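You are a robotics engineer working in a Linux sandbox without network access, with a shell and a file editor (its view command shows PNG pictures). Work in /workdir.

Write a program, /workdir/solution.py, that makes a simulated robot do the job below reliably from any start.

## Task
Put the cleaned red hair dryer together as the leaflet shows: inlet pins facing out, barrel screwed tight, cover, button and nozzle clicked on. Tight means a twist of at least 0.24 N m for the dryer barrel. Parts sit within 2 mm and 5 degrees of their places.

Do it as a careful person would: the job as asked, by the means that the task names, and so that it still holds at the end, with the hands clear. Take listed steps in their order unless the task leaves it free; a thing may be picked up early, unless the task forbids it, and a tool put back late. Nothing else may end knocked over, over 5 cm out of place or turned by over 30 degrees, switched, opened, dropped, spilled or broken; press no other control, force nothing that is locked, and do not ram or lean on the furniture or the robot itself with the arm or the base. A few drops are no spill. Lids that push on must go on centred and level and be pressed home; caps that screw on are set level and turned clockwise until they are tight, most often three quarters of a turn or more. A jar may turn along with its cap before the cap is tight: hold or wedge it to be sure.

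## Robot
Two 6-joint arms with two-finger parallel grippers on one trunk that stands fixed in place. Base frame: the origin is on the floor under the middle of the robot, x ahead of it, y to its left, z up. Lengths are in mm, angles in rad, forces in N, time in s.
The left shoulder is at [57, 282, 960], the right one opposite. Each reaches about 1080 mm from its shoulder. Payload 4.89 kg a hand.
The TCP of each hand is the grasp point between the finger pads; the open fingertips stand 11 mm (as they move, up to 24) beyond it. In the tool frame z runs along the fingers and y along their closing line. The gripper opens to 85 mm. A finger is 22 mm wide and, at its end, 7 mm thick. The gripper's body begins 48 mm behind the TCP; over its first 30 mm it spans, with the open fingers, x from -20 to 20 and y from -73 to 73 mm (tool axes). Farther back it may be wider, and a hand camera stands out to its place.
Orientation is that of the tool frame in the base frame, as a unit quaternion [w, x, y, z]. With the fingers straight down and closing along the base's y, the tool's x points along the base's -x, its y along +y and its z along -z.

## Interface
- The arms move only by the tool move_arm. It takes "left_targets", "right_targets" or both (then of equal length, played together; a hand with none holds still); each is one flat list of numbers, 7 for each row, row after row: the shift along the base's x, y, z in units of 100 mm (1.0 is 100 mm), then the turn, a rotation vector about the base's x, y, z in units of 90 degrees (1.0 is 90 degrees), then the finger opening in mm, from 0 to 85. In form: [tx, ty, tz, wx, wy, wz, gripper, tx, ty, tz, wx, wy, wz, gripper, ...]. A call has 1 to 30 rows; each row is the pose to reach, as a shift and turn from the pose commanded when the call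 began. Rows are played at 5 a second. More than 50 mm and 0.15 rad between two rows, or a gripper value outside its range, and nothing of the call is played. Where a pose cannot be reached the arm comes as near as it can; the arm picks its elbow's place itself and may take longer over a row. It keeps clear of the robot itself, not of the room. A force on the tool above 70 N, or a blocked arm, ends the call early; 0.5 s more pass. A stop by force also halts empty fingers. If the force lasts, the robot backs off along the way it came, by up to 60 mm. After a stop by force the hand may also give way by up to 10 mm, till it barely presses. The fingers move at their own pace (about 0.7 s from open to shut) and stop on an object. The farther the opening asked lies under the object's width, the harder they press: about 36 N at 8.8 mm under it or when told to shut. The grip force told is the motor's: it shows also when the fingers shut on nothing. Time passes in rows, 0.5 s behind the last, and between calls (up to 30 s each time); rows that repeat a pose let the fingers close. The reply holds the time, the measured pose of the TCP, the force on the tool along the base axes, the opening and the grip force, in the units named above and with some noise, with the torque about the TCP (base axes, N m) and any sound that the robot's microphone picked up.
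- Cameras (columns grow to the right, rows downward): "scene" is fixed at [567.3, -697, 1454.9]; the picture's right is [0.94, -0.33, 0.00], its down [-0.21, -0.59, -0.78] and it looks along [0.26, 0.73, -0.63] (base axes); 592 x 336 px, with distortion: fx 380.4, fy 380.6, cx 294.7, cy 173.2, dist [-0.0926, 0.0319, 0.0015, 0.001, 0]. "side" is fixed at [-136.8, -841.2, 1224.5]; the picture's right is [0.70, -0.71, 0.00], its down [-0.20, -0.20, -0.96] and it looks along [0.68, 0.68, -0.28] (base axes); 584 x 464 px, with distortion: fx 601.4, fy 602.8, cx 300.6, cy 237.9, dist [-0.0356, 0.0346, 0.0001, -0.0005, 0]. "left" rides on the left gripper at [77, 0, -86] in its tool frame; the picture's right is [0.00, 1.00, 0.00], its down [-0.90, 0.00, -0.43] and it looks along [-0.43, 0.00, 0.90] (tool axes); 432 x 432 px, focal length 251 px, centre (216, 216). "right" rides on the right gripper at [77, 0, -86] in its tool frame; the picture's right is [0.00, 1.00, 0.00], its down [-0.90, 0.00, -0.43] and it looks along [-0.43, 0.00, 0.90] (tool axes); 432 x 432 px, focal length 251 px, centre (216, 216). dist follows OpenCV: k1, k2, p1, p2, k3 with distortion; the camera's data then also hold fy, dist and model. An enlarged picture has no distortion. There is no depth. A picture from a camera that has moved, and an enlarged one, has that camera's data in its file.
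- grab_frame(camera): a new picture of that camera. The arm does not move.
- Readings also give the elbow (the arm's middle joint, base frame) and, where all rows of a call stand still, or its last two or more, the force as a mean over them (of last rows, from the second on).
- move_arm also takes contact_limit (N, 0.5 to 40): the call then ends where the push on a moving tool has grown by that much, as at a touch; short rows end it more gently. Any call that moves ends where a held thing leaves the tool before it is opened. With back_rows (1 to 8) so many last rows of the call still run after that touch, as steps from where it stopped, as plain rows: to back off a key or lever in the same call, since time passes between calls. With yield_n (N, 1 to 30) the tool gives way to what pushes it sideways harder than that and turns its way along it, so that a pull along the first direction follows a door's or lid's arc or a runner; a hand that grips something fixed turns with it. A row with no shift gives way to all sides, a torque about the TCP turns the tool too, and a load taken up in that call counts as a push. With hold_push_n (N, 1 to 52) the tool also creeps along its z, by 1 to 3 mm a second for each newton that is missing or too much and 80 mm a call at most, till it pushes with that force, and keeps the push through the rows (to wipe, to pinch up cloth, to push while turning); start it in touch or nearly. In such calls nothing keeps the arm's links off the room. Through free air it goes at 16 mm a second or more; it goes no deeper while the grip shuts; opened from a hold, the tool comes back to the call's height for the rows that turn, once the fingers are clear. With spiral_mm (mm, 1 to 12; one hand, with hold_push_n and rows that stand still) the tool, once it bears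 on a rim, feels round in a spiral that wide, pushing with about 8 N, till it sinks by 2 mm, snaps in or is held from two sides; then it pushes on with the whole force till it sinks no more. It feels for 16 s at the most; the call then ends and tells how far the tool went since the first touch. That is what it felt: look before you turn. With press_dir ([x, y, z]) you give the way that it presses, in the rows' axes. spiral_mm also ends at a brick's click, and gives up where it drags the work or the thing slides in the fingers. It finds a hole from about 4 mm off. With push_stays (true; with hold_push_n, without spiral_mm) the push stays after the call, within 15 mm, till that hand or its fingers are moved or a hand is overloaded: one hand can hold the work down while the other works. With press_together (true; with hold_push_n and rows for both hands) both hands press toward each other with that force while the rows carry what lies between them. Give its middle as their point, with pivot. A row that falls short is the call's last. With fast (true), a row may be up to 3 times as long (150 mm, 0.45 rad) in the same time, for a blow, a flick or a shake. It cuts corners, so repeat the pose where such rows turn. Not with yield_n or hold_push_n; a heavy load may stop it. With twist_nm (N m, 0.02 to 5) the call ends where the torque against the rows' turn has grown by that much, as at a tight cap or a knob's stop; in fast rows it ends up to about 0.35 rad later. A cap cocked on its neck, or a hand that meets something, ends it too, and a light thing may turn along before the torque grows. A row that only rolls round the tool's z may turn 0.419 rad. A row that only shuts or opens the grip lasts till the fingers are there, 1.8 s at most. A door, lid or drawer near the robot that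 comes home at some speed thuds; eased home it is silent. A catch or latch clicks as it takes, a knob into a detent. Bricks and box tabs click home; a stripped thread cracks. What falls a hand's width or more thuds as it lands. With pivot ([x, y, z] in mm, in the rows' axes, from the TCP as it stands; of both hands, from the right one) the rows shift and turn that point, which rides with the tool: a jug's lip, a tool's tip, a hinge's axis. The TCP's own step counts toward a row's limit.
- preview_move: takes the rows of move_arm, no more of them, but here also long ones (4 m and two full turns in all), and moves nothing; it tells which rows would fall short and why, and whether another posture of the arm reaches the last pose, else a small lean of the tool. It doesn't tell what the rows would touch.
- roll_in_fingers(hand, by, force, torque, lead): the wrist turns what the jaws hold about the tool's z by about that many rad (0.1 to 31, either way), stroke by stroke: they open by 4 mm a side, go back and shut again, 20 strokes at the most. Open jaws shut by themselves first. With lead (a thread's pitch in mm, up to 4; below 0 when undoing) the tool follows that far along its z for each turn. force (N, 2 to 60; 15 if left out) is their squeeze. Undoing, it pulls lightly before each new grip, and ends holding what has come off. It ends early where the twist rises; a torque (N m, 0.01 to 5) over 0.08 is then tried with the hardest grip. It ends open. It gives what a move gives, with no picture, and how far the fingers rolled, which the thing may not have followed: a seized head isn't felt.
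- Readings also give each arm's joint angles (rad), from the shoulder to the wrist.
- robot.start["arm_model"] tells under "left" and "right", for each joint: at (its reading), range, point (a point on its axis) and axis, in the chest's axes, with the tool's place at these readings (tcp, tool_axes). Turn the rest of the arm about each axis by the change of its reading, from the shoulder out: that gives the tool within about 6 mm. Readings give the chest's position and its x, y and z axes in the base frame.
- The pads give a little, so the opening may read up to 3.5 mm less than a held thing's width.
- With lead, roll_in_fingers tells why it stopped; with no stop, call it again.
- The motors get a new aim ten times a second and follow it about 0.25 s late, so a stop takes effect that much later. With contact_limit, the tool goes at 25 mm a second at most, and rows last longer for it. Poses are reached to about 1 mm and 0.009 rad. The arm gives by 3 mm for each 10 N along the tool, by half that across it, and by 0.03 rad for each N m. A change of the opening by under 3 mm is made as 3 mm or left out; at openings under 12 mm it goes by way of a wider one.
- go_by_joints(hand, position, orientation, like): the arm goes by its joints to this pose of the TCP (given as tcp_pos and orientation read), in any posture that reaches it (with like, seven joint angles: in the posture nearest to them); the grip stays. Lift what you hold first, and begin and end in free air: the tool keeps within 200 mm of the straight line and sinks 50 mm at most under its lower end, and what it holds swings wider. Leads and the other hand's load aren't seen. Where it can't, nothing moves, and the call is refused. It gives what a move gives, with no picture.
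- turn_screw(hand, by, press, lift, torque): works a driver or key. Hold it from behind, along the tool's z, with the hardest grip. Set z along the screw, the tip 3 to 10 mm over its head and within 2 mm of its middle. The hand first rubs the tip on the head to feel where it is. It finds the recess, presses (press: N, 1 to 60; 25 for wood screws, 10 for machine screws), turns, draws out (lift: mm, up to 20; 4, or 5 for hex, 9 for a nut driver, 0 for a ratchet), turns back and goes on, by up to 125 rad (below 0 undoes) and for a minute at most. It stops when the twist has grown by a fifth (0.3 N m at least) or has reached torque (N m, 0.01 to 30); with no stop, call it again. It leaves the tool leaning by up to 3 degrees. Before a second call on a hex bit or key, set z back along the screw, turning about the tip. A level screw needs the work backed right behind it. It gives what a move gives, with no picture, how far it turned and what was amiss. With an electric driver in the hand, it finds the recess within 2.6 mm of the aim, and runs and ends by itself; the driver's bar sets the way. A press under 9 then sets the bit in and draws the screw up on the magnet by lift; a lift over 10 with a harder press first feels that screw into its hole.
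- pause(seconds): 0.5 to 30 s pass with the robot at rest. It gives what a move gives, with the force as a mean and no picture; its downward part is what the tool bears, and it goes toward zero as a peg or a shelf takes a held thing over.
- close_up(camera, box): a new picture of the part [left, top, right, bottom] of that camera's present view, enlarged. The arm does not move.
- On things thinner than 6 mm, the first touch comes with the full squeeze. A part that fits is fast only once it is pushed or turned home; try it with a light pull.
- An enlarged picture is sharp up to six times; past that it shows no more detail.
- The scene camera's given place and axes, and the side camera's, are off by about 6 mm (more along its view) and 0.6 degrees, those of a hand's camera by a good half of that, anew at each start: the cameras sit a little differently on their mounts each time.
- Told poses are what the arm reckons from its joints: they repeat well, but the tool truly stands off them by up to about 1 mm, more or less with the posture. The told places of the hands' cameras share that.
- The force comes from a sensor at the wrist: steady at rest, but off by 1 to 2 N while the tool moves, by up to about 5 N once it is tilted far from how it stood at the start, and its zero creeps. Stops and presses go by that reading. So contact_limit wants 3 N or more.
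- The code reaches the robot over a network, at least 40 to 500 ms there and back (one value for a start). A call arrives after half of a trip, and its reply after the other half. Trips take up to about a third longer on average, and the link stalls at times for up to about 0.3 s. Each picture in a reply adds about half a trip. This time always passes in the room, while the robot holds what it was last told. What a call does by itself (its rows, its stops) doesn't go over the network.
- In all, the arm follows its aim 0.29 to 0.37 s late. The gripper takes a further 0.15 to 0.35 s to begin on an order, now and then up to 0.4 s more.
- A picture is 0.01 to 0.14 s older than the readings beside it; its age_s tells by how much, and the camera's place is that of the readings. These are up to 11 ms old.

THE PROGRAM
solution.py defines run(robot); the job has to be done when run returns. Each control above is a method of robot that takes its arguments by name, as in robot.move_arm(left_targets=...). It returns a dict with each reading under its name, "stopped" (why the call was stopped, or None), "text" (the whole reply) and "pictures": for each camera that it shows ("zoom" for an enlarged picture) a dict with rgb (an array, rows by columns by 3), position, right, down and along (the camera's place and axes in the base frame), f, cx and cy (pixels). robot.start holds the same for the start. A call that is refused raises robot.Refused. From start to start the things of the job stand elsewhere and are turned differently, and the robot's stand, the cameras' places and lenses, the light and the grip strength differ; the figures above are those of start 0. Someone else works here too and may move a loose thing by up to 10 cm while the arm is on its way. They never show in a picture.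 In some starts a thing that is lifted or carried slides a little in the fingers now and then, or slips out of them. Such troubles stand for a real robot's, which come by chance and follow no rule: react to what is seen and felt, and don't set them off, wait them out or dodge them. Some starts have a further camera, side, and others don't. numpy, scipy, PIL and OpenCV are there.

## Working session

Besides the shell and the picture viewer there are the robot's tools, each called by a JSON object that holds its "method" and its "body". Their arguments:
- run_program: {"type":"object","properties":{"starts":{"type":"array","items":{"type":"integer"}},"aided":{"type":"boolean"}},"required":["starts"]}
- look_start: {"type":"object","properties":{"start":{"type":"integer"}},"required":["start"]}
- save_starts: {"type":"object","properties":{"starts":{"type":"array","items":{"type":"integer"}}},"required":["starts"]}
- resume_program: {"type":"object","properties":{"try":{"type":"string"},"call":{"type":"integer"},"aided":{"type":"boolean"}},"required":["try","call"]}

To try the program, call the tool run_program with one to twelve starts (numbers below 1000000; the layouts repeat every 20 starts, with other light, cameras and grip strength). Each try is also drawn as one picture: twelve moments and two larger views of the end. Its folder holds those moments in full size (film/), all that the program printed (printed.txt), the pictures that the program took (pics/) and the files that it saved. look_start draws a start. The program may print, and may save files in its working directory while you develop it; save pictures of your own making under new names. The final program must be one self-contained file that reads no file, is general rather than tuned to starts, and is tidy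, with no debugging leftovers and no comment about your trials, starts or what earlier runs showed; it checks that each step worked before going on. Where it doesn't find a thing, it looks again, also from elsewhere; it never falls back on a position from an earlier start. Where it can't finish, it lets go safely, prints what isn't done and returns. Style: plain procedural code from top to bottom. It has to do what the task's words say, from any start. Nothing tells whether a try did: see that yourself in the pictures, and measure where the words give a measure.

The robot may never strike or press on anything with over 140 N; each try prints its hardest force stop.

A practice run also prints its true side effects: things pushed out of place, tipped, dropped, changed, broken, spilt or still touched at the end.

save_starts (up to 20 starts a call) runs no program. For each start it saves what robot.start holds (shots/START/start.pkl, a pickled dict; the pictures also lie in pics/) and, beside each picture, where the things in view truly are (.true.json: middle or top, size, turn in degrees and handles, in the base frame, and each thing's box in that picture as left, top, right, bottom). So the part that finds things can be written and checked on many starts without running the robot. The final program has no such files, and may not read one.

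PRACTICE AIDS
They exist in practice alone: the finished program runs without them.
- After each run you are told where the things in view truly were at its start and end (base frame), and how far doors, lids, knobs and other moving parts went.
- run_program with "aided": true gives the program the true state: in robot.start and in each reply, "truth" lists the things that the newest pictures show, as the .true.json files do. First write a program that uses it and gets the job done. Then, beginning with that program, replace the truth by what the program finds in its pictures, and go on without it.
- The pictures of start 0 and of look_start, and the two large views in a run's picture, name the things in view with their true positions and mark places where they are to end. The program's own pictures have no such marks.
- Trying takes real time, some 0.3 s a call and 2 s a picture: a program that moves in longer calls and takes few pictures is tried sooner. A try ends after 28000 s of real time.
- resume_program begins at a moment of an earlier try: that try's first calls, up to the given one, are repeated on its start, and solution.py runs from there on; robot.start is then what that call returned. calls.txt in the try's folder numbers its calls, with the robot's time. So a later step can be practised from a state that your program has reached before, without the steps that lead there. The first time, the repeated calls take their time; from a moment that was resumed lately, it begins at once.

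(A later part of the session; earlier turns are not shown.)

```bash
cd /workdir && cat src/50_world.py src/55_search.py
```

```text
# ---------------------------------------------------------------- what stands where, and ways that keep clear of it

WHERE = {}  # the poses of the board, the housing and each part that has been found and is not in a hand
ASSEMBLED = ["housing"]
HELD = {}  # for a hand that holds a part: its name, and its pose in the tool's frame
CELL, GRID_ORIGIN, GRID_SIZE = 2.0, np.array([150.0, -900.0]), (600, 900)
ROOM = dict(table=740.0, fixed=np.full(GRID_SIZE, 860.0, np.float32))  # heights of all but the dryer's parts
MARGINS = (2, 4, 7, 12, 20)
TO_WALL, TO_TABLE_EDGE = 210.0, 140.0  # the room that is used beyond the board's left end, and in front of it


def loose_parts():
    return [name for name in WHERE if name in PARTS and name not in ASSEMBLED]


def skin_of(name, pose=None):
    return apply(WHERE[name] if pose is None else pose, MODELS[name]["skin"])


def cells(points):
    index = ((points[..., :2] - GRID_ORIGIN) / CELL).astype(int)
    return np.clip(index[..., 0], 0, GRID_SIZE[0] - 1), np.clip(index[..., 1], 0, GRID_SIZE[1] - 1)


def grid_points():
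    i, j = np.indices(GRID_SIZE)
    return np.stack([GRID_ORIGIN[0] + (i + 0.5) * CELL, GRID_ORIGIN[1] + (j + 0.5) * CELL, np.zeros(GRID_SIZE)], -1)


def disc(radius):
    n = int(round(radius / CELL))
    return cv2.getStructuringElement(cv2.MORPH_ELLIPSE, (2 * n + 1, 2 * n + 1))


def board_distance(points):
    """How far the points lie beyond the board's ends and its long sides; negative on the board."""
    return np.abs(apply(inv(WHERE["board"]), points)[..., :2] - BOARD_MIDDLE) - BOARD_HALF


def ground(points):
    """The height of the board or the table under the points."""
    return ROOM["table"] + BOARD_THICKNESS * (board_distance(points).max(-1) < 0)


def settled(model, pose):
    """The pose raised or lowered till the model rests on the board or the table."""
    points = apply(pose, np.concatenate([model["corners"], model["skin"][::6]]))
    return shift(z=np.max(ground(points) - points[:, 2])) @ pose


def relief(without=()):
    """Height maps of everything but the named parts: as it is, and widened by each margin and by the arm's radius."""
    heights = ROOM["fixed"].copy()
    for name, pose in WHERE.items():
        if name not in without:
            points = apply(pose, np.concatenate([MODELS[name]["skin"], MODELS[name]["points"]]))
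            np.maximum.at(heights, cells(points), points[:, 2].astype(np.float32))
    heights = cv2.morphologyEx(heights, cv2.MORPH_CLOSE, np.ones((3, 3)))
    maps = {margin: cv2.dilate(heights, disc(margin)) for margin in MARGINS}
    return {0: heights, "arm": cv2.dilate(maps[20], disc(36)), **maps}


def margin_of(points, maps):
    """The widest margin that all the points keep, sideways, from things as high as they are; 0 if none."""
    at = cells(points)
    return next((m for m in MARGINS[::-1] if np.all(points[:, 2] > maps[m][at])), 0)


def clearance(hand, tool, opening, maps, load=None, height=0.0):
    """The margin that the hand and its load keep in this pose; 0 if they would touch, or the arm can't get there."""
    arm = posture(hand, tool)
    if arm is None or np.any(arm["joints"][:, 2] - 62 < maps["arm"][cells(arm["joints"])]):
        return 0
    cloud, keep = gripper_cloud(round(opening))
    points = apply(tool, cloud) - np.outer(keep + height, Z)
    if load is not None:
        points = np.concatenate([points, apply(tool @ load[1], MODELS[load[0]]["skin"][::8]) + (2.5 - height) * Z])
    return margin_of(points, maps)


def leaning(tool):
    """Splits an orientation into a lean of the fingers from straight down, and a heading before that."""
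    lean = align(-Z, tool[:3, 2])
    return rotvec_between(np.eye(4), lean), heading(-(inv(lean) @ tool)[:3, 0])


def sweep(hand, start, end, step=28.0, angle_step=7.0):
    """Poses from start to end along a straight line, rolling the way round that the wrist allows."""
    (lean0, yaw0), (lean1, yaw1) = leaning(start), leaning(end)
    yaws = []
    for pose, yaw in ((start, yaw0), (end, yaw1)):
        middle = heading(pose[:3, 3] - shoulder(hand)) + 10 * side(hand)
        arm = posture(hand, pose)
        near = middle + arm["roll"] if arm else middle
        yaws.append(near + (yaw - near + 180) % 360 - 180)
    way = end[:3, 3] - start[:3, 3]
    amount = np.hypot(yaws[1] - yaws[0], np.degrees(np.linalg.norm(lean1 - lean0)))
    amount = max(amount, np.degrees(np.linalg.norm(rotvec_between(start, end))))
    count = int(max(np.linalg.norm(way) / step, amount * 1.15 / angle_step)) + 1
    return [placed(spin(lean0 + s * (lean1 - lean0)) @ turn(Z, yaws[0] + s * (yaws[1] - yaws[0])) @ DOWN,
                   start[:3, 3] + s * way) for s in np.arange(1, count + 1) / count]


def raised(hand, tool, height):
    """The pose with its TCP lifted to that height, drawn in toward the shoulder if the arm's reach needs it."""
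    inward = unit((shoulder(hand) - tool[:3, 3]) * (1, 1, 0))
    lifted = shift(z=max(0.0, height - tool[2, 3])) @ tool
    options = [shift(*inward * d) @ lifted for d in range(0, 160, 6)]
    return next((pose for pose in options if posture(hand, pose)), lifted)


def find_way(hand, start, goal, opening, maps, load=None):
    """Poses that go up, across and down from start to goal, as low as keeps well clear; None if there are none."""
    best, best_margin = None, 0
    for height in [min(start[2, 3], goal[2, 3])] + [ROOM["table"] + h for h in range(90, 400, 30)]:
        if height < min(start[2, 3], goal[2, 3]):
            continue
        up, over = raised(hand, start, height), raised(hand, goal, height)
        across = sweep(hand, up, over)
        if min(clearance(hand, pose, opening, maps, load, 16) for pose in [up] + across) < 12:
            continue
        legs = sweep(hand, start, up, 12)[1:] + sweep(hand, over, goal, 12)[:-1]
        margin = min([clearance(hand, pose, opening, maps, load) for pose in legs] + [7])
        if margin > best_margin:
            rise = [] if np.allclose(start, up) else sweep(hand, start, up, 20)
            drop = [] if np.allclose(goal, over) else sweep(hand, over, goal, 20)
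            best, best_margin = rise + across + drop, margin
        if margin >= 4:
            break
    return best



# ---------------------------------------------------------------- searching pictures for things

# log(red / green), log(blue / green), how far those may be off, and the range of lightness against the surroundings
COLOURS = dict(red=(0.74, -0.27, 0.25, -3, 3), green=(-0.5, -0.43, 0.2, -3, 3), blue=(-0.38, 0.34, 0.22, -3, 3),
               yellow=(0.21, -1.0, 0.3, -3, 3), black=(0.04, -0.08, 0.2, -3, -0.5), grey=(0.04, -0.12, 0.15, -0.9, 0),
               tan=(0.13, -0.28, 0.15, -1.1, 0.3), white=(0.0, -0.07, 0.12, 0, 3), paper=(0.02, -0.07, 0.15, -0.3, 3))
DIRECTIONS, MARGIN, TILE, TILE_STEP = 8, 200, 48, 3


def colour_layers(view):
    """For each colour, how well each pixel goes with it."""
    logs = np.log(cv2.GaussianBlur(view["rgb"], (0, 0), 1.0) + 8)
    grey = cv2.resize(view["rgb"].mean(2).astype(np.uint8), None, fx=0.25, fy=0.25, interpolation=cv2.INTER_AREA)
    light = logs.mean(2) - np.log(cv2.resize(cv2.medianBlur(grey, 71), logs.shape[1::-1]).astype(np.float32) + 8)
    u, v = logs[..., 0] - logs[..., 1], logs[..., 2] - logs[..., 1]
    return {name: np.exp(-0.5 * ((u - u0) ** 2 + (v - v0) ** 2) ** 2 / off ** 4
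                         - 0.5 * ((light - np.clip(light, dark, bright)) / 0.2) ** 2)
            for name, (u0, v0, off, dark, bright) in COLOURS.items()}


def unexplained(view, known):
    """The pixels that show neither the gripper nor any of the known (model, pose) pairs."""
    mask = np.ones(view["rgb"].shape[:2], np.uint8)
    for model, pose in list(view["screens"]) + list(known):
        corners = apply(pose, model["faces"])
        corners = corners[apply(inv(view["eye"]), corners)[..., 2].min(1) > 15]
        for triangle in pixels(view, corners).astype(np.int32):
            cv2.fillConvexPoly(mask, triangle, 0)
    return cv2.erode(mask, np.ones((5, 5), np.uint8))


def evidence(view, known):
    """Layers that tell for each pixel: is an edge of each direction near, has it each colour, is it unexplained."""
    if "layers" not in view:
        depth = (view["eye"][2, 3] - ROOM["table"]) / max(0.5, -view["eye"][2, 2])
        near = disc(CELL * max(1, 2.2 * view["f"] / depth))
        edges = []
        for a in np.arange(DIRECTIONS) * np.pi / DIRECTIONS:
            along, across = (np.linalg.norm(view["gx"] * np.cos(b) + view["gy"] * np.sin(b), axis=2)
                             for b in (a, a + np.pi / 2))
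            clean = np.maximum(0, across - 1.5 * along - 1.5 * view["grain"]).astype(np.float32)
            edges.append(cv2.GaussianBlur(cv2.dilate(clean / (clean + 0.03), near), (0, 0), 1.0))
        view["colours"] = colour_layers(view)
        view["layers"] = np.array(edges + list(view["colours"].values()) + [np.ones_like(edges[0])])
    layers = (view["layers"] * 255).astype(np.uint8) * unexplained(view, known)
    return np.pad(layers, ((0, 0), (MARGIN, MARGIN), (MARGIN, MARGIN)))


@lru_cache(None)
def aspect(name, direction):
    """An even choice of what shows of a model from a direction: edge points, their tangents, skin points, colours."""
    model, eye = MODELS[name], unit(direction) * 2000
    edge = outline(model, np.eye(4), eye)
    length = np.cumsum(model["length"][edge] * np.linalg.norm(np.cross(model["tangents"][edge], unit(eye)), axis=1))
    edge = edge[np.searchsorted(length, (np.arange(64) + 0.5) / 64 * length[-1])]
    facing = np.maximum(0, model["skin_normals"] @ unit(eye))
    skin = np.random.default_rng(0).choice(len(facing), 200, p=facing / facing.sum())
    skin = np.resize(skin[~hidden(model, eye, model["skin"][skin] + 0.3 * model["skin_normals"][skin])], 20)
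    colours = [list(COLOURS).index(colour) for colour in model["skin_colours"][skin]]
    return np.concatenate([model["points"][edge], model["skin"][skin]]), model["tangents"][edge], colours


def tile_scores(name, poses, offsets, views, layers):
    """How well the model goes with the pictures in each of the poses, shifted by each of the offsets."""
    sums = np.zeros((4, len(poses), len(offsets)), np.float32)
    middle = apply(poses[0], MODELS[name]["corners"].mean(0))
    for view, stack in zip(views, layers):
        if not in_picture(view, pixels(view, middle), -25):
            continue
        toward = np.round(3.5 * unit(view["eye"][:3, 3] - middle) @ poses[:, :3, :3]).astype(int)
        points, tangents, colours = (np.array(a) for a in zip(*[aspect(name, tuple(d)) for d in toward]))
        turned = poses[:, :3, :3].transpose(0, 2, 1)
        points = points @ turned + poses[:, None, :3, 3]
        uv = pixels(view, points)
        run = pixels(view, points[:, :64] + tangents @ turned) - uv[:, :64]
        direction = np.round(np.arctan2(run[..., 1], run[..., 0]) * DIRECTIONS / np.pi).astype(int) % DIRECTIONS
        plane, row = stack[0].size, stack.shape[2]
        at = np.clip(uv + MARGIN, 0, row - 1).astype(int) @ (1, row)
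        steps = np.round(pixels(view, middle + offsets) - pixels(view, middle)).astype(int) @ (1, row)
        lookups = (at[:, :64] + plane * direction, at[:, :64:4] + plane * (len(stack) - 1),
                   at[:, 64:] + plane * (DIRECTIONS + colours), at[:, 64::2] + plane * (len(stack) - 1))
        for total, index in zip(sums, lookups):
            total += stack.take(index[..., None] + steps, mode="clip").sum(1, np.uint16) / (255 * index.shape[1])
    return sums[0] / (sums[1] + 0.5) * np.minimum(1, sums[2] / (sums[3] + 0.1))


@lru_cache(None)
def resting_turns(name):
    """The model in all its ways of resting and at close headings, centred over the origin with its foot at zero."""
    model, poses = MODELS[name], []
    for rest in PARTS[name]["rests"] if name in PARTS else [np.eye(4)]:
        corners = apply(rest, model["corners"])
        middle = (corners.min(0) + corners.max(0)) / 2
        span = PARTS[name]["repeat"] if name in PARTS and abs(rest[2, 2]) > 0.99 else 360
        count = int(np.radians(span) * np.linalg.norm((corners - middle)[:, :2], axis=1).max() / 7) + 1
        poses += [turn(Z, k * span / count) @ shift(-middle[0], -middle[1], -corners[:, 2].min()) @ rest
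                  for k in range(count)]
    return np.array(poses)


def tile_poses(name, spot):
    """The poses that a thing may have near a spot: on the table, on the board, or leaning on the board's edge."""
    turns, on_table = resting_turns(name), shift(spot[0], spot[1], ROOM["table"])
    if name == "housing":
        return shift(z=BOARD_THICKNESS) @ on_table @ turns
    if name == "leaflet":
        return on_table @ turns[turns[:, :3, 0] @ WHERE["board"][:3, 1] > 0.9]
    beyond = board_distance(spot)
    heights = [0] * int(beyond.max() > -TILE / 2) + [BOARD_THICKNESS] * int(beyond.max() < TILE / 2)
    poses = [shift(z=height) @ on_table @ turns for height in heights]
    for k in (0, 1):
        if -TILE * 0.7 < beyond[k] < TILE * 1.2 and beyond[1 - k] < TILE:
            outward = WHERE["board"][:3, k] * np.sign(apply(inv(WHERE["board"]), spot)[k] - BOARD_MIDDLE[k])
            upright = turns[turns[:, 2, 2] > 0.99]
            poses += [shift(z=7) @ on_table @ turn(np.cross(Z, outward), lean) @ upright for lean in (12, 23)]
    return np.concatenate(poses)


def likely_spots(name, views, layers):
    """The middles of those tiles of the table where the pictures show edges and the thing's main colour."""
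    model = MODELS[name]
    colour = max(COLOURS, key=lambda c: np.sum(model["skin_colours"] == c))
    spots = grid_points()[::int(TILE / CELL), ::int(TILE / CELL)].reshape(-1, 3) + (ROOM["table"] + 20) * Z
    found, seen = np.zeros((2, len(spots)))
    for view, stack in zip(views, layers):
        uv = pixels(view, spots)
        size = TILE * view["f"] / np.linalg.norm(spots - view["eye"][:3, 3], axis=1)
        edges = np.sort(stack[:DIRECTIONS], axis=0)[-1] > 110
        sums = cv2.integral((edges & (stack[DIRECTIONS + list(COLOURS).index(colour)] > 110)).astype(np.uint8))
        (u0, v0), (u1, v1) = (np.clip(uv.T + MARGIN + sign * 0.75 * size, 0, len(edges)).astype(int) for sign in (-1, 1))
        found += in_picture(view, uv, -20) * (sums[v1, u1] - sums[v0, u1] - sums[v1, u0] + sums[v0, u0]) / size ** 2
        seen += in_picture(view, uv, 10)
    return spots[found > 0.02 * np.maximum(seen, 1)]


def colour_match(name, pose, views, others):
    """The share of the model's visible skin that has its colour in the pictures."""
    matches = [0.0]
    for view in views:
        toward = np.round(3.5 * unit(apply(inv(pose), view["eye"][:3, 3]))).astype(int)
        points, _, colours = aspect(name, tuple(toward))
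        points = apply(pose, points[64:])
        shows = ~screened(view, points, others)
        u, v = pixels(view, points[shows]).astype(int).T
        matches += list(view["layers"][DIRECTIONS + np.array(colours)[shows], v, u])
    return np.mean(matches)


def in_place(without=()):
    """The (model, pose) pairs of the things whose places are known."""
    return [(MODELS[name], pose) for name, pose in WHERE.items() if name not in without]


def screens_of(name, pose):
    """Those other things that are near enough to hide some of the named one."""
    middle = skin_of(name, pose).mean(0)
    return [(model, at) for model, at in in_place([name])
            if np.linalg.norm((apply(at, model["corners"]) - middle)[:, :2], axis=1).min() < 110]


def rated(name, pose, views, width=0.9):
    """A score from 0 to 1 for a pose: do edges and colours go with the pictures, and does it rest on the ground?"""
    model, others = MODELS[name], screens_of(name, pose)
    score = agreement(model, pose, views, others, width) * colour_match(name, pose, views, others) ** 0.5
    if name in PARTS:
        score /= 1 + (abs(settled(model, pose)[2, 3] - pose[2, 3]) / 9) ** 4
    return score * (1 if pose[2, 2] > 0.8 else 0.9 if pose[2, 2] > -0.7 else 0.7)


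def search(name, views, around=None, reach=60.0, tries=10):
    """The likeliest pose of a thing in the pictures, and its score. Around narrows the search to near a point."""
    model, layers = MODELS[name], [evidence(view, in_place([name])) for view in views]
    steps = np.arange(TILE_STEP - TILE, TILE, 2 * TILE_STEP) / 2
    offsets = np.array([(x, y, 0) for x in steps for y in steps])
    taken = relief([name])[0] > ROOM["table"] + 45 if "board" in WHERE else np.zeros(GRID_SIZE, bool)
    hits = []
    for spot in likely_spots(name, views, layers):
        free = ~taken[cells(spot + offsets)]
        if free.any() and (around is None or np.linalg.norm((spot - around)[:2]) < reach):
            poses = tile_poses(name, spot)
            scores = tile_scores(name, poses, offsets, views, layers) * free
            ways = np.round(poses[:, 2, :3] / 1.5) @ (1, 3, 9)
            for way in np.unique(ways):
                hits += [(scores[k].max(), way, shift(*offsets[scores[k].argmax()]) @ poses[k])
                         for k in np.argsort(-scores.max(1) * (ways == way))[:2]]
    best, tried = (None, 0.0), []
    for score, way, pose in sorted(hits, key=lambda hit: -hit[0] * (1.15 if hit[1] == 9 else 1)):
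        middle = apply(pose, model["corners"].mean(0))
        if len(tried) == tries or score < 0.8 * best[1]:
            break
        if sum(w == way and np.linalg.norm(middle - m) < 20 for w, m in tried) < (3 if way == 9 else 2):
            tried.append((way, middle))
            near = [view for view in views if in_picture(view, pixels(view, middle), -10)]
            pose = fit(model, pose, near, screens_of(name, pose), (2.5, 1.6, 1.1, 0.8), (0.02, 0.02, 0.3, 1, 1, 0.02))
            best = max(best, (pose, rated(name, pose, near)), key=lambda option: option[1])
    return best


def cloth_heights(views):
    """The heights of what the pictures show as a large yellow heap, for each cell of the table."""
    points = grid_points()[::3, ::3]
    heights = np.zeros(points.shape[:2], np.float32)
    masks = [cv2.morphologyEx(cv2.morphologyEx((view["colours"]["yellow"] > 0.3).astype(np.uint8), cv2.MORPH_CLOSE,
                                               disc(16)), cv2.MORPH_OPEN, disc(10)) for view in views]
    for k, mask in enumerate(masks):
        _, labels, stats, _ = cv2.connectedComponentsWithStats(mask)
        masks[k] = mask * (stats[labels, cv2.CC_STAT_AREA] > (views[k]["f"] / 8) ** 2)
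    for height in range(0, 150, 10):
        shown, seen = np.zeros((2, *heights.shape))
        for view, mask in zip(views, masks):
            uv = pixels(view, points + (ROOM["table"] + height) * Z)
            shown += sample(mask, uv) * in_picture(view, uv)
            seen += in_picture(view, uv)
        heights[(shown > 0) & (shown == seen)] = ROOM["table"] + height + 10
    return cv2.dilate(cv2.resize(heights, GRID_SIZE[::-1], interpolation=cv2.INTER_NEAREST), disc(6))


def map_room(views):
    """Measures the board and the leaflet, and notes the heights of all that must be left alone."""
    level = (0.02, 0.02, 0.02, 1e5, 1e5, 0.02)
    WHERE["housing"] = fit(MODELS["housing"], WHERE["housing"], views, widths=(3, 2, 1.2, 0.7), stiff=level)
    WHERE["board"] = fit(MODELS["board"], WHERE["housing"], views, in_place(["board"]), (2, 1.2, 0.7),
                         (0.02, 0.02, 1e5, 1e5, 1e5, 0.02))
    ROOM["table"] = WHERE["board"][2, 3] - BOARD_THICKNESS
    points = grid_points()
    ROOM["fixed"] = ground(points).astype(np.float32)
    behind_board = apply(WHERE["board"], (*BOARD_MIDDLE + (0, BOARD_HALF[1] + 100), 0))
    leaflet, score = search("leaflet", views, behind_board, 200)
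    if score < 0.2:
        raise Trouble("the leaflet is not seen")
    x, y, _ = apply(inv(leaflet), points + ROOM["table"] * Z).transpose(2, 0, 1)
    sheet = ROOM["table"] + np.clip((x + 6) / np.tan(np.radians(LEAFLET_LEAN)), 0, 270) * (np.abs(y) < 215)
    along, across, _ = (apply(inv(WHERE["board"]), points) - (*BOARD_MIDDLE, 0)).transpose(2, 0, 1)
    ROOM["fixed"] = np.maximum.reduce([ROOM["fixed"], sheet, cloth_heights(views)]).astype(np.float32)
    ROOM["fixed"][along < -BOARD_HALF[0] - TO_WALL] = 2000
    ROOM["fixed"][across < -BOARD_HALF[1] - TO_TABLE_EDGE] -= 50
    return leaflet, score
```

```bash
cd /workdir && cat src/40_arm.py src/60_motion.py
```

```text
# ---------------------------------------------------------------- the arms

DOWN = turn(Y, 180)  # fingers straight down, closing along the base's y
CAMERA = shift(77, 0, -86) @ turn(Y, -25.45) @ turn(Z, 90)  # in the tool's frame, as built
EYE = {hand: CAMERA for hand in HANDS}  # the same, as measured
UPPER_ARM, FOREARM, WRIST_OFFSET, WRIST_LINK, HAND_LENGTH = 425.0, 392.0, 134.0, 100.0, 242.0
MAX_SPAN, MAX_ROLL = 809.0, 163.0


def side(hand):
    return 1.0 if hand == "left" else -1.0


def shoulder(hand):
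    return np.array([60.0, 420.0 * side(hand), 960.0])


def posture(hand, tool):
    """Inverse kinematics: the roll joint's angle and the places of elbow and wrist, or None if out of reach."""
    wrist = tool[:3, 3] - HAND_LENGTH * tool[:3, 2] - shoulder(hand)
    distance = np.hypot(wrist[0], wrist[1])
    if distance < 300:
        return None
    swing = np.arctan2(wrist[1], wrist[0]) + side(hand) * np.arcsin(WRIST_OFFSET / distance)
    out, across = np.array([np.cos(swing), np.sin(swing), 0]), np.array([-np.sin(swing), np.cos(swing), 0])
    link = unit(np.cross(tool[:3, 2], across))
    bend = wrist - WRIST_LINK * link
    u, z = bend @ out, bend[2]
    span = np.hypot(u, z)
    roll = heading([-link @ tool[:3, 0], -link @ tool[:3, 1]])
    if not 330 < span < MAX_SPAN or abs(tool[:3, 2] @ across) > 0.9 or abs(roll) > MAX_ROLL or link @ out < -0.1:
        return None
    lift = np.arctan2(z, u) + np.arccos((span ** 2 + UPPER_ARM ** 2 - FOREARM ** 2) / (2 * span * UPPER_ARM))
    elbow = UPPER_ARM * (np.cos(lift) * out + np.sin(lift) * Z)
    forearm_end = u * out + z * Z
    joints = [wrist, bend, forearm_end, 0.7 * forearm_end + 0.3 * elbow, 0.35 * forearm_end + 0.65 * elbow, elbow]
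    return dict(roll=roll, span=span, joints=np.array(joints) + shoulder(hand))


def tip_length(opening):
    """How far the fingertips stand beyond the TCP."""
    return float(np.interp(opening, (14, 28, 42, 55, 70, 85), (24.6, 24.0, 22.6, 20.3, 16.6, 11.6)))


def gripper_boxes(opening):
    """The hand as boxes in the tool's frame: rows of low and high corners, with the two pads first."""
    half, tip = opening / 2, tip_length(opening)
    finger = [((-11, half, tip - 38), (11, half + 6.7, tip)), ((-8, half + 6.7, tip - 44), (8, half + 14, tip - 6)),
              ((-14, half + 2, tip - 58), (14, half + 35, tip - 43))]
    for share in (0.17, 0.5, 0.83):
        y, z = half + 8 + share * (5 - half), tip - 45 - share * (tip + 37)
        finger.append(((-20, y - 10, z - 11), (20, y + 10, z + 11)))
        y, z = half + 28 + share * (38 - half), tip - 52 - share * (22 + tip + 0.25 * opening)
        finger.append(((-14, y - 12, z - 11), (14, y + 9, z + 11)))
    right = np.array(finger, float)
    left = np.sort(right * (1, -1, 1), axis=1)
    body = [((-20, -43, -100), (20, 43, -49)), ((-38, -38, -200), (38, 38, -100)), ((62, -16, -122), (103, 16, -83)),
            ((38, -6, -132), (62, 6, -105)), ((-58, -20, -128), (-28, 20, -84))]
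    return np.concatenate([right[:1], left[:1], right[1:], left[1:], body])


@lru_cache(None)
def gripper_cloud(opening):
    """Points on the hand's outside, and the height each should keep over things."""
    points, height = [], []
    for k, (low, high) in enumerate(gripper_boxes(opening)):
        steps = np.ceil((high - low) / (4 if k < 2 else 9)).astype(int) + 1
        grid = np.stack(np.meshgrid(*[np.linspace(a, b, n) for a, b, n in zip(low, high, steps)]), -1).reshape(-1, 3)
        grid = grid[np.any(np.isclose(grid, low) | np.isclose(grid, high), axis=1)]
        if k < 2:  # the pads' tips are chamfered
            grid[:, 0] *= np.where(grid[:, 2] > high[2] - 1, 0.75, 1)
        points.append(grid)
        height.append(np.clip((tip_length(opening) - grid[:, 2]) / 8, 0.8, 8))
    return np.concatenate(points), np.concatenate(height)


@lru_cache(None)
def gripper_shape(opening):
    """What the hand hides from its own camera."""
    return shape(*[block("black", *zip(low - 0.8, high + 0.8)) for low, high in gripper_boxes(opening)[:-4]], spacing=20)



def open_pads_shape():
    """The two finger pads at the widest opening, each a rubber face on a backing."""
    face = np.array([(10.93, -25.93), (-10.93, -25.93), (-10.93, 8.31), (-8.02, 11.5), (8.02, 11.5), (10.93, 8.31)])

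    def slab(y0, y1):
        return loft("black", [[(k * x, y, k * z) for x, z in face] for y, k in ((y0, 0), (y0, 1), (y1, 1), (y1, 0))])

    return shape(slab(42.78, 44.31), slab(44.31, 49.44), slab(-44.31, -42.78), slab(-49.44, -44.31), spacing=1.5)

# ---------------------------------------------------------------- moving and looking

LINK = dict(robot=None, reading={})
AIM = {}  # the pose that each hand was last told to take
OPENING = {}  # the opening that each hand was last told to have


class Trouble(Exception):
    """A step did not go as planned; the caller looks again and tries anew."""


def act(control, **arguments):
    robot = LINK["robot"]
    try:
        reply = getattr(robot, control)(**arguments)
    except robot.Refused as refusal:
        raise Trouble(f"{control} was refused: {refusal}") from refusal
    LINK["reading"].update(reply)
    return reply


def reading(hand, what):
    return np.array(LINK["reading"][f"{hand}_{what}"], float)


def tool_pose(hand):
    pose = shift(*reading(hand, "tcp_pos"))
    pose[:3, :3] = Rotation.from_quat(np.roll(reading(hand, "orientation"), -1)).as_matrix()
    return pose


def play(hand, poses, opening=None, **options):
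    """Plays up to 30 poses as one call, and keeps track of where the hand is aimed."""
    start = AIM[hand]
    opening = OPENING[hand] = OPENING[hand] if opening is None else float(np.clip(opening, 0, 85))
    rows = [[*(pose[:3, 3] - start[:3, 3]) / 100, *rotvec_between(start, pose) / (np.pi / 2), opening] for pose in poses]
    reply = act("move_arm", **{f"{hand}_targets": [float(v) for row in rows for v in row]}, **options)
    now = tool_pose(hand)
    strayed = (np.linalg.norm(now[:3, 3] - poses[-1][:3, 3]) > 2.5
               or np.linalg.norm(rotvec_between(now, poses[-1])) > 0.02)
    if reply["stopped"] or "hold_push_n" in options:
        AIM[hand] = now
    elif np.linalg.norm(reading(hand, "ft_force")) > 7:  # the arm gives way, but keeps its aim
        AIM[hand] = poses[-1]
    else:
        AIM[hand] = now if strayed else between(poses[-1], now, 0.25)
    return reply


def follow(hand, poses, opening=None):
    """Plays any number of poses through free air."""
    for k in range(0, len(poses), 20):
        reply = play(hand, poses[k:k + 20], opening)
        if reply["stopped"]:
            raise Trouble(f"the {hand} arm was stopped: {reply['stopped']}")
    if np.linalg.norm(tool_pose(hand)[:3, 3] - poses[-1][:3, 3]) > 8:
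        raise Trouble(f"the {hand} arm fell short of its goal")


def line(start, end, step):
    count = int(np.clip(np.linalg.norm(end[:3, 3] - start[:3, 3]) / step + 1, 1, 28))
    count = max(count, int(np.linalg.norm(rotvec_between(start, end)) / 0.1) + 1)
    return [between(start, end, k / count) for k in range(1, count + 1)]


def set_fingers(hand, opening):
    return play(hand, [AIM[hand]] * 3, opening)


def parked(hand):
    return placed(turn(Y, -15) @ DOWN, (500, 300 * side(hand), 1080))


def travel(hand, goal, opening=None, without=()):
    """Takes the hand and what it holds to the goal, clear of everything but the named parts."""
    other = HANDS[1 - HANDS.index(hand)]
    if np.linalg.norm(AIM[other][:3, 3] - parked(other)[:3, 3]) > 30 and not np.allclose(goal, parked(hand)):
        travel(other, parked(other))
    width = max(float(reading(hand, "width")), 0 if opening is None else opening)
    way = find_way(hand, AIM[hand], goal, width, relief(without), HELD.get(hand))
    if way is None:
        raise Trouble(f"the {hand} arm has no clear way")
    follow(hand, way, opening)


def photograph(hand, box):
    """An enlarged picture of a box of the hand camera's view, with the fingers noted as hiding part of it."""
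    picture = act("close_up", camera=hand, box=[int(v) for v in box])["pictures"]["zoom"]
    view = make_view(picture, tool_pose(hand) @ EYE[hand])
    view["screens"] = [(gripper_shape(round(float(reading(hand, "width")))), tool_pose(hand))]
    return view


def calibrate(hand):
    """Measures how the hand's camera sits, from how it sees the open fingers."""
    pads, EYE[hand] = open_pads_shape(), CAMERA
    boxes = ((80, 170, 352, 432), (60, 245, 195, 380), (237, 245, 372, 380))
    views = [dict(photograph(hand, box), eye=CAMERA, screens=[]) for box in boxes]
    rough = [fit(pads, shift(*offset), views[:1], widths=(4, 3, 2, 1.2, 0.6), stiff=(0.02,) * 3 + (30,) * 3)
             for offset in ((0, 0, 0), (4, 0, 0), (-4, 0, 0), (0, 4, 0), (0, -4, 0))]
    pose = max(rough, key=lambda p: agreement(pads, p, views[:1]))
    pose = fit(pads, pose, views, widths=(0.8, 0.5, 0.3, 0.25, 0.2))
    if agreement(pads, pose, views, width=0.25) < 0.45:
        raise Trouble(f"the {hand} camera does not make out the fingers")
    EYE[hand] = inv(pose) @ CAMERA


def picture_of(hand, points, border=10.0):
    """A picture that just takes in the points and a border round them."""
    q = apply(inv(tool_pose(hand) @ EYE[hand]), points)
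    depth = np.maximum(q[:, 2:], 20)
    uv = 216 + 251 * q[:, :2] / depth
    size = int(np.clip(np.ptp(uv, axis=0).max() + 2 * border * 251 / depth.mean(), 72, 432))
    corner = np.clip((uv.min(0) + uv.max(0) - size) / 2, 0, 432 - size).astype(int)
    return photograph(hand, [*corner, *(corner + size)])


def in_sight(eye, points, heights):
    """The share of the points that nothing in the height map hides from the eye."""
    rays = points[:, None] + np.arange(8, 200, 3.0)[:, None] * unit(eye - points)[:, None]
    return np.mean(np.all(rays[..., 2] > heights[cells(rays)], axis=1))


def viewpoint(hand, points, seen_from=(), without=(), facing=None, slant=40.0):
    """A tool pose whose camera sees the points well, and from another side than the directions seen_from."""
    maps, clear = relief(), relief(without)[0]
    middle = (points.min(0) + points.max(0)) / 2
    spread = np.linalg.norm(points - middle, axis=1).max()
    probes = points[::max(1, len(points) // 24)]
    options = []
    for yaw, pitch, row, distance in product(range(-150, 180, 20), (10, -5, -20, -35), (120, 195), (175, 225, 290, 360)):
        tool = turn(Z, yaw) @ turn(Y, pitch) @ DOWN
        ray = unit((tool @ CAMERA)[:3, :3] @ (0, (row - 216) / 251, 1))
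        tool = placed(tool, middle - distance * ray - apply(tool, CAMERA[:3, 3]))
        if spread / distance > (0.42 if row < 150 else 0.27) or not posture(hand, tool):
            continue
        apart = min([angle(ray, d) for d in seen_from] + [50])
        cost = (distance / 120 + abs(angle(ray, -Z) - slant) / 25 + (50 - apart) / 10
                + np.linalg.norm(rotvec_between(AIM[hand], tool)) * 0.25
                + (0 if facing is None else angle(-ray, facing) / 12))
        options.append((cost, tool, ray))
    best = None
    for cost, tool, ray in sorted(options, key=lambda o: o[0]):
        if best and cost > best[0]:
            break
        if clearance(hand, tool, 85, maps, height=25) >= 20:
            cost += 6 * (1 - in_sight(apply(tool, CAMERA[:3, 3]), probes, clear))
            if best is None or cost < best[0]:
                best = cost, tool, ray
    if best is None:
        raise Trouble(f"the {hand} camera has no view of {middle.round()}")
    return best[1:]


def overview(hand, tool):
    """A sharp picture of all that the camera sees in front of the fingers from this pose, joined from four."""
    travel(hand, tool, 85)
    parts = [[photograph(hand, (left, top, left + 144, top + 144)) for left in (72, 216)] for top in (0, 144)]
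    first, rgb = parts[0][0], np.vstack([np.hstack([view["rgb"] for view in row]) for row in parts])
    view = make_view(dict(rgb=rgb, f=first["f"], cx=first["centre"][0], cy=first["centre"][1]), first["eye"])
    return dict(view, screens=first["screens"])


def over_table(y):
    return placed(turn(Y, -8) @ DOWN, (725, y, ROOM["table"] + 395))
```

```bash
cd /workdir && cat src/70_plan.py src/80_handle.py
```

```text
# ---------------------------------------------------------------- choosing grasps

def room_for_hand(name, grasp, width):
    """Whether the part leaves room for the hand when that holds it in this pose (given in the part's frame)."""
    points = apply(inv(grasp), MODELS[name]["skin"])
    across, beyond = np.abs(points[:, 0]), points[:, 2] - tip_length(width)
    alongside = (across < 12) & (beyond < 1) & (across + beyond < 9.6)
    boxes = gripper_boxes(width)[2:, :, None]
    inside = np.all((points > boxes[:, 0] + 0.5) & (points < boxes[:, 1] - 0.5), axis=2)
    return not inside.any() and np.all(np.abs(points[alongside, 1]) < width / 2 + 0.8)


@lru_cache(None)
def grasps(name):
    """All ways to hold the part: the tool's pose in its frame, the width, how poor the hold is, if it can be fitted."""
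    is_round, found = PARTS[name]["folds"] == 0, []
    for order, p in enumerate(PARTS[name]["pinches"]):
        swings = range(0, 181 if is_round else 360, 10)
        ways = [(0, d, k, True) for k, d in enumerate(p["fitting"])]
        ways += [(swing, d, k, False) for swing in swings for k, d in enumerate(p["depths"])]
        for swing, depth, rank, fitting in ways:
            along = apply(turn(p["axis"], swing), -Z if p["axis"][2] == 0 else X)
            pose = shift(*p["anchor"] + (depth - tip_length(p["width"])) * along)
            pose[:3, :3] = np.stack([np.cross(p["axis"], along), p["axis"], along], 1)
            if fitting or room_for_hand(name, pose, p["width"]):
                found += [dict(pose=turn(Z, yaw) @ pose @ turn(Z, flip), width=p["width"], fitting=fitting,
                               reach=tip_length(p["width"]) - depth, cost=0.6 * rank + 0.3 * min(order, 2))
                          for yaw in range(0, 360 if is_round else 1, 10) for flip in (0, 180)[:2 - (is_round and not swing)]]
    return found


def strain(hand, tool):
    """A small cost for poses near the ends of the arm's reach or its wrist's roll; None if out of reach."""
    arm = posture(hand, tool)
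    return arm and abs(arm["roll"]) / 250 + max(0, arm["span"] - 770) / 40


def best_opening(hand, tool, width, maps):
    """The opening that leaves most room on the way in to a grasp, and that room; 0 if there is none."""
    best = 0, 0
    if clearance(hand, tool, width, maps):
        for gap in (7, 4.5, 2.5):
            opening = min(85, width + 2 * gap)
            if gap > best[1]:
                room = min(clearance(hand, tool @ shift(z=-back), opening, maps) for back in (0, 12, 25, 40))
                best = max(best, (opening, min(room, gap)), key=lambda option: option[1])
    return best


def seat_poses(name):
    folds = PARTS[name]["folds"]
    return [WHERE["housing"] @ PARTS[name]["seat"] @ turn(Z, yaw) for yaw in np.arange(0, 360, 360 / (folds or 24))]


def rise_over_seat(name, seat):
    """How far the part has to be over its seat to be clear of what is already assembled."""
    points = skin_of(name, seat)[::4]
    heights = relief(loose_parts())[2]
    under = np.concatenate([seat[:3, 3] + share * (points - seat[:3, 3]) for share in (1, 0.5, 0.1)])
    return max(0.0, float(heights[cells(under)].max() - points[:, 2].min()))


def choose_seat(hand, name, held, width, rise, maps):
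    """Of the part's equal seats, the one that the hand gets it into best: (cost, turn about its axis), or None."""
    options = []
    for k, seat in enumerate(seat_poses(name)):
        tool = shift(z=PARTS[name]["drop"]) @ seat @ inv(held)
        costs = [strain(hand, shift(z=up) @ tool) for up in (0, rise + 20)]
        if None not in costs:
            side_on = abs(tool[:3, 0] @ WHERE["housing"][:3, 0]) * (PARTS[name]["folds"] == 0)
            options.append((max(costs) + 0.3 * side_on, k, tool))
    return next(((cost, k) for cost, k, tool in sorted(options, key=lambda o: o[0])
                 if clearance(hand, tool, width + 10, maps) >= 4), None)


def plan_fitting(name, without=()):
    """The best hand, grasp and opening to take the part in and put it straight into its seat; None if none will do."""
    maps, loose_maps = relief([name, *without]), relief([name, *without, *ASSEMBLED])
    rise, seating, best = rise_over_seat(name, seat_poses(name)[0]), {}, None
    for grasp, hand in product([g for g in grasps(name) if g["fitting"]], HANDS):
        tool = WHERE[name] @ grasp["pose"]
        effort = strain(hand, tool)
        if effort is None or angle(tool[:3, 2], -Z) > 60:
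            continue
        key = hand, (grasp["pose"][2, 3] if PARTS[name]["folds"] == 0 else id(grasp))
        if key not in seating:
            seating[key] = choose_seat(hand, name, inv(grasp["pose"]), grasp["width"], rise, loose_maps)
        if seating[key] is None or (best and grasp["cost"] + effort + seating[key][0] > best["cost"]):
            continue
        opening, room = best_opening(hand, tool, grasp["width"], maps)
        cost = grasp["cost"] + effort + seating[key][0] + 7 / max(room, 1e-3) - 1
        if room and (best is None or cost < best["cost"]):
            best = dict(cost=cost, name=name, hand=hand, grasp=grasp, approach=grasp["pose"], opening=opening, rest=None)
    return best


def free_spots(hand, without):
    """Level, free places within easy reach of this hand and of the left one, which reaches all seats; best first."""
    points, heights = grid_points()[::2, ::2], relief(without)[0][::2, ::2]
    floor = ground(points)
    uneven = cv2.morphologyEx(floor.astype(np.float32), cv2.MORPH_GRADIENT, np.ones((3, 3))) > 1
    level, free = (cv2.distanceTransform(mask.astype(np.uint8), cv2.DIST_L2, 3) * 2 * CELL
                   for mask in (~uneven, np.abs(heights - floor) < 1))
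    merit = np.minimum(free, 100) - np.linalg.norm((points - WHERE["housing"][:3, 3])[..., :2], axis=2) / 12
    for arm in (hand, "left"):
        reach = np.linalg.norm((points - shoulder(arm))[..., :2], axis=2)
        merit -= 2 * np.maximum(0, reach - 850) + np.maximum(0, 620 - reach)
    merit[(level < 42) | (free < 45)] = -np.inf
    spots = []
    while len(spots) < 5 and merit.max() > -np.inf:
        at = np.unravel_index(merit.argmax(), merit.shape)
        spots.append(points[at] + floor[at] * Z)
        merit[np.linalg.norm(points - points[at], axis=2) < 60] = -np.inf
    return spots


def choose_spot(hand, name, held, width, rest, spots, maps):
    """A pose in which the hand can stand the part down as it should rest; None if there is none."""
    middle = apply(rest, MODELS[name]["corners"].mean(0))
    for spot in spots:
        poses = [settled(MODELS[name], shift(*spot) @ turn(Z, yaw) @ shift(*-middle) @ rest) for yaw in range(0, 360, 20)]
        options = [(strain(hand, pose @ inv(held)), k) for k, pose in enumerate(poses)]
        for _, k in sorted((effort + 0.5 * poses[k][0, 2], k) for effort, k in options if effort is not None):
            tool = shift(z=1) @ poses[k] @ inv(held)
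            away = [tool, tool @ shift(z=-40), shift(z=50) @ tool]
            if clearance(hand, tool, width, maps) and min(clearance(hand, t, width + 14, maps) for t in away) >= 7:
                return poses[k]
    return None


def rests_from(name, grasp):
    """The ways the part may be stood down from this grasp, each with a cost: upright, nearer to that, or as it lies."""
    up = WHERE[name][2, :3]
    tilt, options = angle(up, Z), [(0, np.eye(4))]
    for stop, sign in product(PARTS[name]["stops"], (1, -1)):
        rest = turn(grasp["pose"][:3, 1], sign * stop)
        if stop < tilt - 40 and angle(rest[:3, 2], Z) > 10:
            options.append((4 + stop / 12, rest))
    return options + [(16, align(up, Z))] * int(tilt > 45)


def plan_standing(name, without=()):
    """The best way to take the part and stand it down on a free spot, upright or nearer to that; None if none."""
    maps, spots = relief([name, *without]), {hand: free_spots(hand, [name, *without]) for hand in HANDS}
    options, places, best = [], {}, None
    for grasp, skew in product(grasps(name), (0, 6, -6) if PARTS[name]["folds"] else (0,)):
        approach = grasp["pose"] @ about(grasp["reach"] * Z, turn(X, skew)) if skew else grasp["pose"]
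        tool = WHERE[name] @ approach
        if tool[2, 2] < -0.4 and abs(tool[2, 1]) < 0.5:
            for cost, rest in rests_from(name, grasp):
                leans = np.degrees(np.arccos(np.clip([-tool[2, 2], -(rest @ grasp["pose"])[2, 2]], -1, 1)))
                if leans[1] < 78:
                    cost += grasp["cost"] + leans @ leans / 1500 + 3 * abs(tool[2, 1]) + abs(skew) / 4
                    options.append((cost, grasp, approach, rest))
    for (cost, grasp, approach, rest), hand in product(sorted(options, key=lambda o: o[0]), HANDS):
        tool = WHERE[name] @ approach
        effort = strain(hand, tool)
        if effort is None or (best and cost + effort > best["cost"]):
            continue
        opening, room = best_opening(hand, tool, grasp["width"], maps)
        cost += effort + 7 / max(room, 1e-3) - 1
        if room and (best is None or cost < best["cost"]):
            key = hand, *(rest @ grasp["pose"])[2].round(2), grasp["width"], rest[2, 2]
            if key not in places:
                places[key] = choose_spot(hand, name, inv(grasp["pose"]), grasp["width"], rest, spots[hand], maps)
            if places[key] is not None:
                best = dict(cost=cost, name=name, hand=hand, grasp=grasp, approach=approach, opening=opening, rest=rest)
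    return best


def plan_next(name):
    """The next move toward fitting the part: fitting it, standing it up, or clearing away a part that is in the way."""
    middles = {n: skin_of(n).mean(0) for n in loose_parts()}
    places = middles.pop(name), seat_poses(name)[0][:3, 3]
    distance = {n: min(np.linalg.norm((middle - place)[:2]) for place in places) for n, middle in middles.items()}
    neighbours = sorted((n for n in distance if distance[n] < 150), key=distance.get)
    for planner in (plan_fitting, plan_standing):
        plan = planner(name)
        for count in range(1, len(neighbours) + 1):
            if plan is None and planner(name, neighbours[:count]):
                plan = plan_standing(neighbours[count - 1])
        if plan:
            return plan
    return None


# ---------------------------------------------------------------- handling parts

class Dropped(Trouble):
    """The part is no longer between the fingers."""


def feel_way(hand, goal, step=3.0, limit=4.0):
    """Goes toward the goal till the hand meets something; gives how far short of the goal it stopped."""
    way = unit(goal[:3, 3] - AIM[hand][:3, 3])
    reply = play(hand, line(AIM[hand], goal, step), contact_limit=limit)
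    if reply["stopped"] and "left the tool" in reply["stopped"]:
        raise Dropped("the part left the fingers")
    return float((goal[:3, 3] - tool_pose(hand)[:3, 3]) @ way)


def withdraw(hand, distance=45.0):
    """Draws the hand back along its fingers."""
    play(hand, line(AIM[hand], AIM[hand] @ shift(z=-distance), 8))
    AIM[hand] = tool_pose(hand)


def take(plan, views):
    """Goes over the part, looks once more, grips it and lifts it."""
    name, hand, grasp = plan["name"], plan["hand"], plan["grasp"]
    model = MODELS[name]
    travel(hand, WHERE[name] @ plan["approach"] @ shift(z=-40), plan["opening"])
    view = picture_of(hand, skin_of(name))
    others = screens_of(name, WHERE[name])
    pose = fit(model, WHERE[name], views + [view] * 2, others, (1.2, 0.7, 0.4), (0.02,) * 3 + (100, 100, 0.5))
    sure = agreement(model, pose, [view], others, 0.7)
    snap('pre ' + name, [(model, pose)], view); print('  pre', name, fmt(pose), round(sure, 2))
    if sure < 0.3:
        raise Trouble(f"the {name} is not where it was")
    WHERE[name] = pose
    short = feel_way(hand, pose @ plan["approach"], 4)
    if short > 3:
        withdraw(hand)
        raise Trouble(f"the fingers met something on their way to the {name}")
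    set_fingers(hand, grasp["width"] - 9)
    print('  grip', round(short, 1), reading(hand, 'width'), reading(hand, 'grip_force'), reading(hand, 'ft_force'))
    if abs(reading(hand, "width") - grasp["width"] + 1) > 3.5:
        set_fingers(hand, plan["opening"])
        withdraw(hand)
        raise Trouble(f"the fingers did not close on the {name}")
    held = inv(tool_pose(hand)) @ WHERE.pop(name) @ plan["approach"] @ inv(grasp["pose"])
    HELD[hand] = name, shift(y=(inv(grasp["pose"]) - held)[1, 3]) @ held
    follow(hand, line(AIM[hand], raised(hand, AIM[hand], AIM[hand][2, 3] + 22), 6))


def measure_held(hand):
    """Measures how the part sits in the fingers."""
    name, pose = HELD[hand]
    model, tool = MODELS[name], tool_pose(hand)
    view = seen_in(tool, picture_of(hand, skin_of(name, tool @ pose), 12))
    best, sure = pose, 0.0
    for swing in (0, 8, -8, 16, -16, 26, -26):
        start = about((tip_length(OPENING[hand]) - 12) * Z, turn(Y, swing)) @ pose
        found = fit(model, start, [view], widths=(3, 2, 1.2, 0.7, 0.4, 0.3), stiff=(0.3, 0.3, 0.3, 3, 0.3, 1))
        sure, best = max((sure, best), (agreement(model, found, [view]), found), key=lambda option: option[0])
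        if sure > 0.5:
            break
    snap('held ' + name, [(model, best)], view); print('  held', fmt(pose), '->', fmt(best), round(sure, 2))
    HELD[hand] = name, best


def measure_housing(hand):
    """Measures where the housing sits in its nest; what is already fitted moves with it."""
    view = picture_of(hand, skin_of("housing"))
    old, others = WHERE["housing"], screens_of("housing", WHERE["housing"])
    new = fit(MODELS["housing"], old, [view], others, (1.5, 0.8, 0.4), (0.5, 0.5, 30, 1e5, 1e5, 1))
    sure = agreement(MODELS["housing"], new, [view], others)
    snap('housing', [(MODELS['housing'], new)] + others, view); print('  housing', fmt(new), round(sure, 2))
    for name in ASSEMBLED:
        WHERE[name] = new @ inv(old) @ WHERE[name]


def let_go(hand, extra=10.0):
    name, pose = HELD.pop(hand)
    WHERE[name] = tool_pose(hand) @ pose
    set_fingers(hand, float(reading(hand, "width")) + extra)
    withdraw(hand)


def stand_down(hand, rest):
    """Sets what the hand holds down on a free spot, turned as rest says."""
    name = HELD[hand][0]
    measure_held(hand)
    held, width = HELD[hand][1], float(reading(hand, "width"))
    pose = choose_spot(hand, name, held, width, rest, free_spots(hand, []), relief())
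    if pose is None:
        raise Trouble(f"there is no free spot for the {name}")
    travel(hand, shift(z=14) @ pose @ inv(held))
    measure_held(hand)
    short = feel_way(hand, shift(z=-3) @ pose @ inv(HELD[hand][1]), 2)
    print('  stood', fmt(pose), round(short, 1))
    let_go(hand, 14)


def press_home(hand, name):
    """Presses on the part with the closed fingertips till it clicks."""
    for point in PARTS[name]["clicks"]:
        top = apply(WHERE[name], point)
        tool = placed(AIM[hand], top + (tip_length(0) + 5) * Z)
        set_fingers(hand, 0)
        travel(hand, tool)
        feel_way(hand, shift(z=-12) @ tool, 2)
        z0 = tool_pose(hand)[2, 3] - tip_length(0) - WHERE['housing'][2, 3]
        reply = play(hand, [AIM[hand]] * 12, hold_push_n=45)
        print('  press', z0, tool_pose(hand)[2, 3] - tip_length(0) - WHERE['housing'][2, 3], reading(hand, 'ft_force'), extra_text(reply))
        follow(hand, line(AIM[hand], tool, 3))
        feel_way(hand, shift(z=-15) @ tool, 2)
        print('  after', tool_pose(hand)[2, 3] - tip_length(0) - WHERE['housing'][2, 3])
        withdraw(hand, 25)


def fit_in(hand):
    """Carries the held part over its seat, measures both, and lowers it in."""
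    name, width = HELD[hand][0], float(reading(hand, "width"))
    rise = rise_over_seat(name, seat_poses(name)[0])
    _, k = choose_seat(hand, name, HELD[hand][1], width, rise, relief(ASSEMBLED))

    def goal(height):
        return shift(z=height) @ seat_poses(name)[k] @ inv(HELD[hand][1])

    travel(hand, next(pose for pose in (goal(rise + 20) @ shift(x=-d) for d in (40, 25, 10, 0)) if posture(hand, pose)))
    measure_held(hand)
    measure_housing(hand)
    follow(hand, line(AIM[hand], goal(rise + 12), 15) + line(goal(rise + 12), goal(rise + 4), 4))
    print('  rise', rise, 'err', tool_pose(hand)[:3, 3] - goal(rise + 4)[:3, 3])
    short = feel_way(hand, goal(-12))
    at = inv(WHERE['housing']) @ tool_pose(hand) @ HELD[hand][1]
    print('  AT', fmt(at), reading(hand, 'ft_force'), reading(hand, 'wrist_torque'), extra_text(LINK['reading']))
    if name == "dryer barrel":
        reply = act('roll_in_fingers', hand=hand, by=8, force=30, torque=.35, lead=3); AIM[hand] = tool_pose(hand); OPENING[hand] = float(reading(hand, 'width'))
        print('  barrel', fmt(inv(WHERE['housing']) @ tool_pose(hand) @ HELD[hand][1]), extra_text(reply))
    let_go(hand)
    ASSEMBLED.append(name)
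    press_home(hand, name)
```

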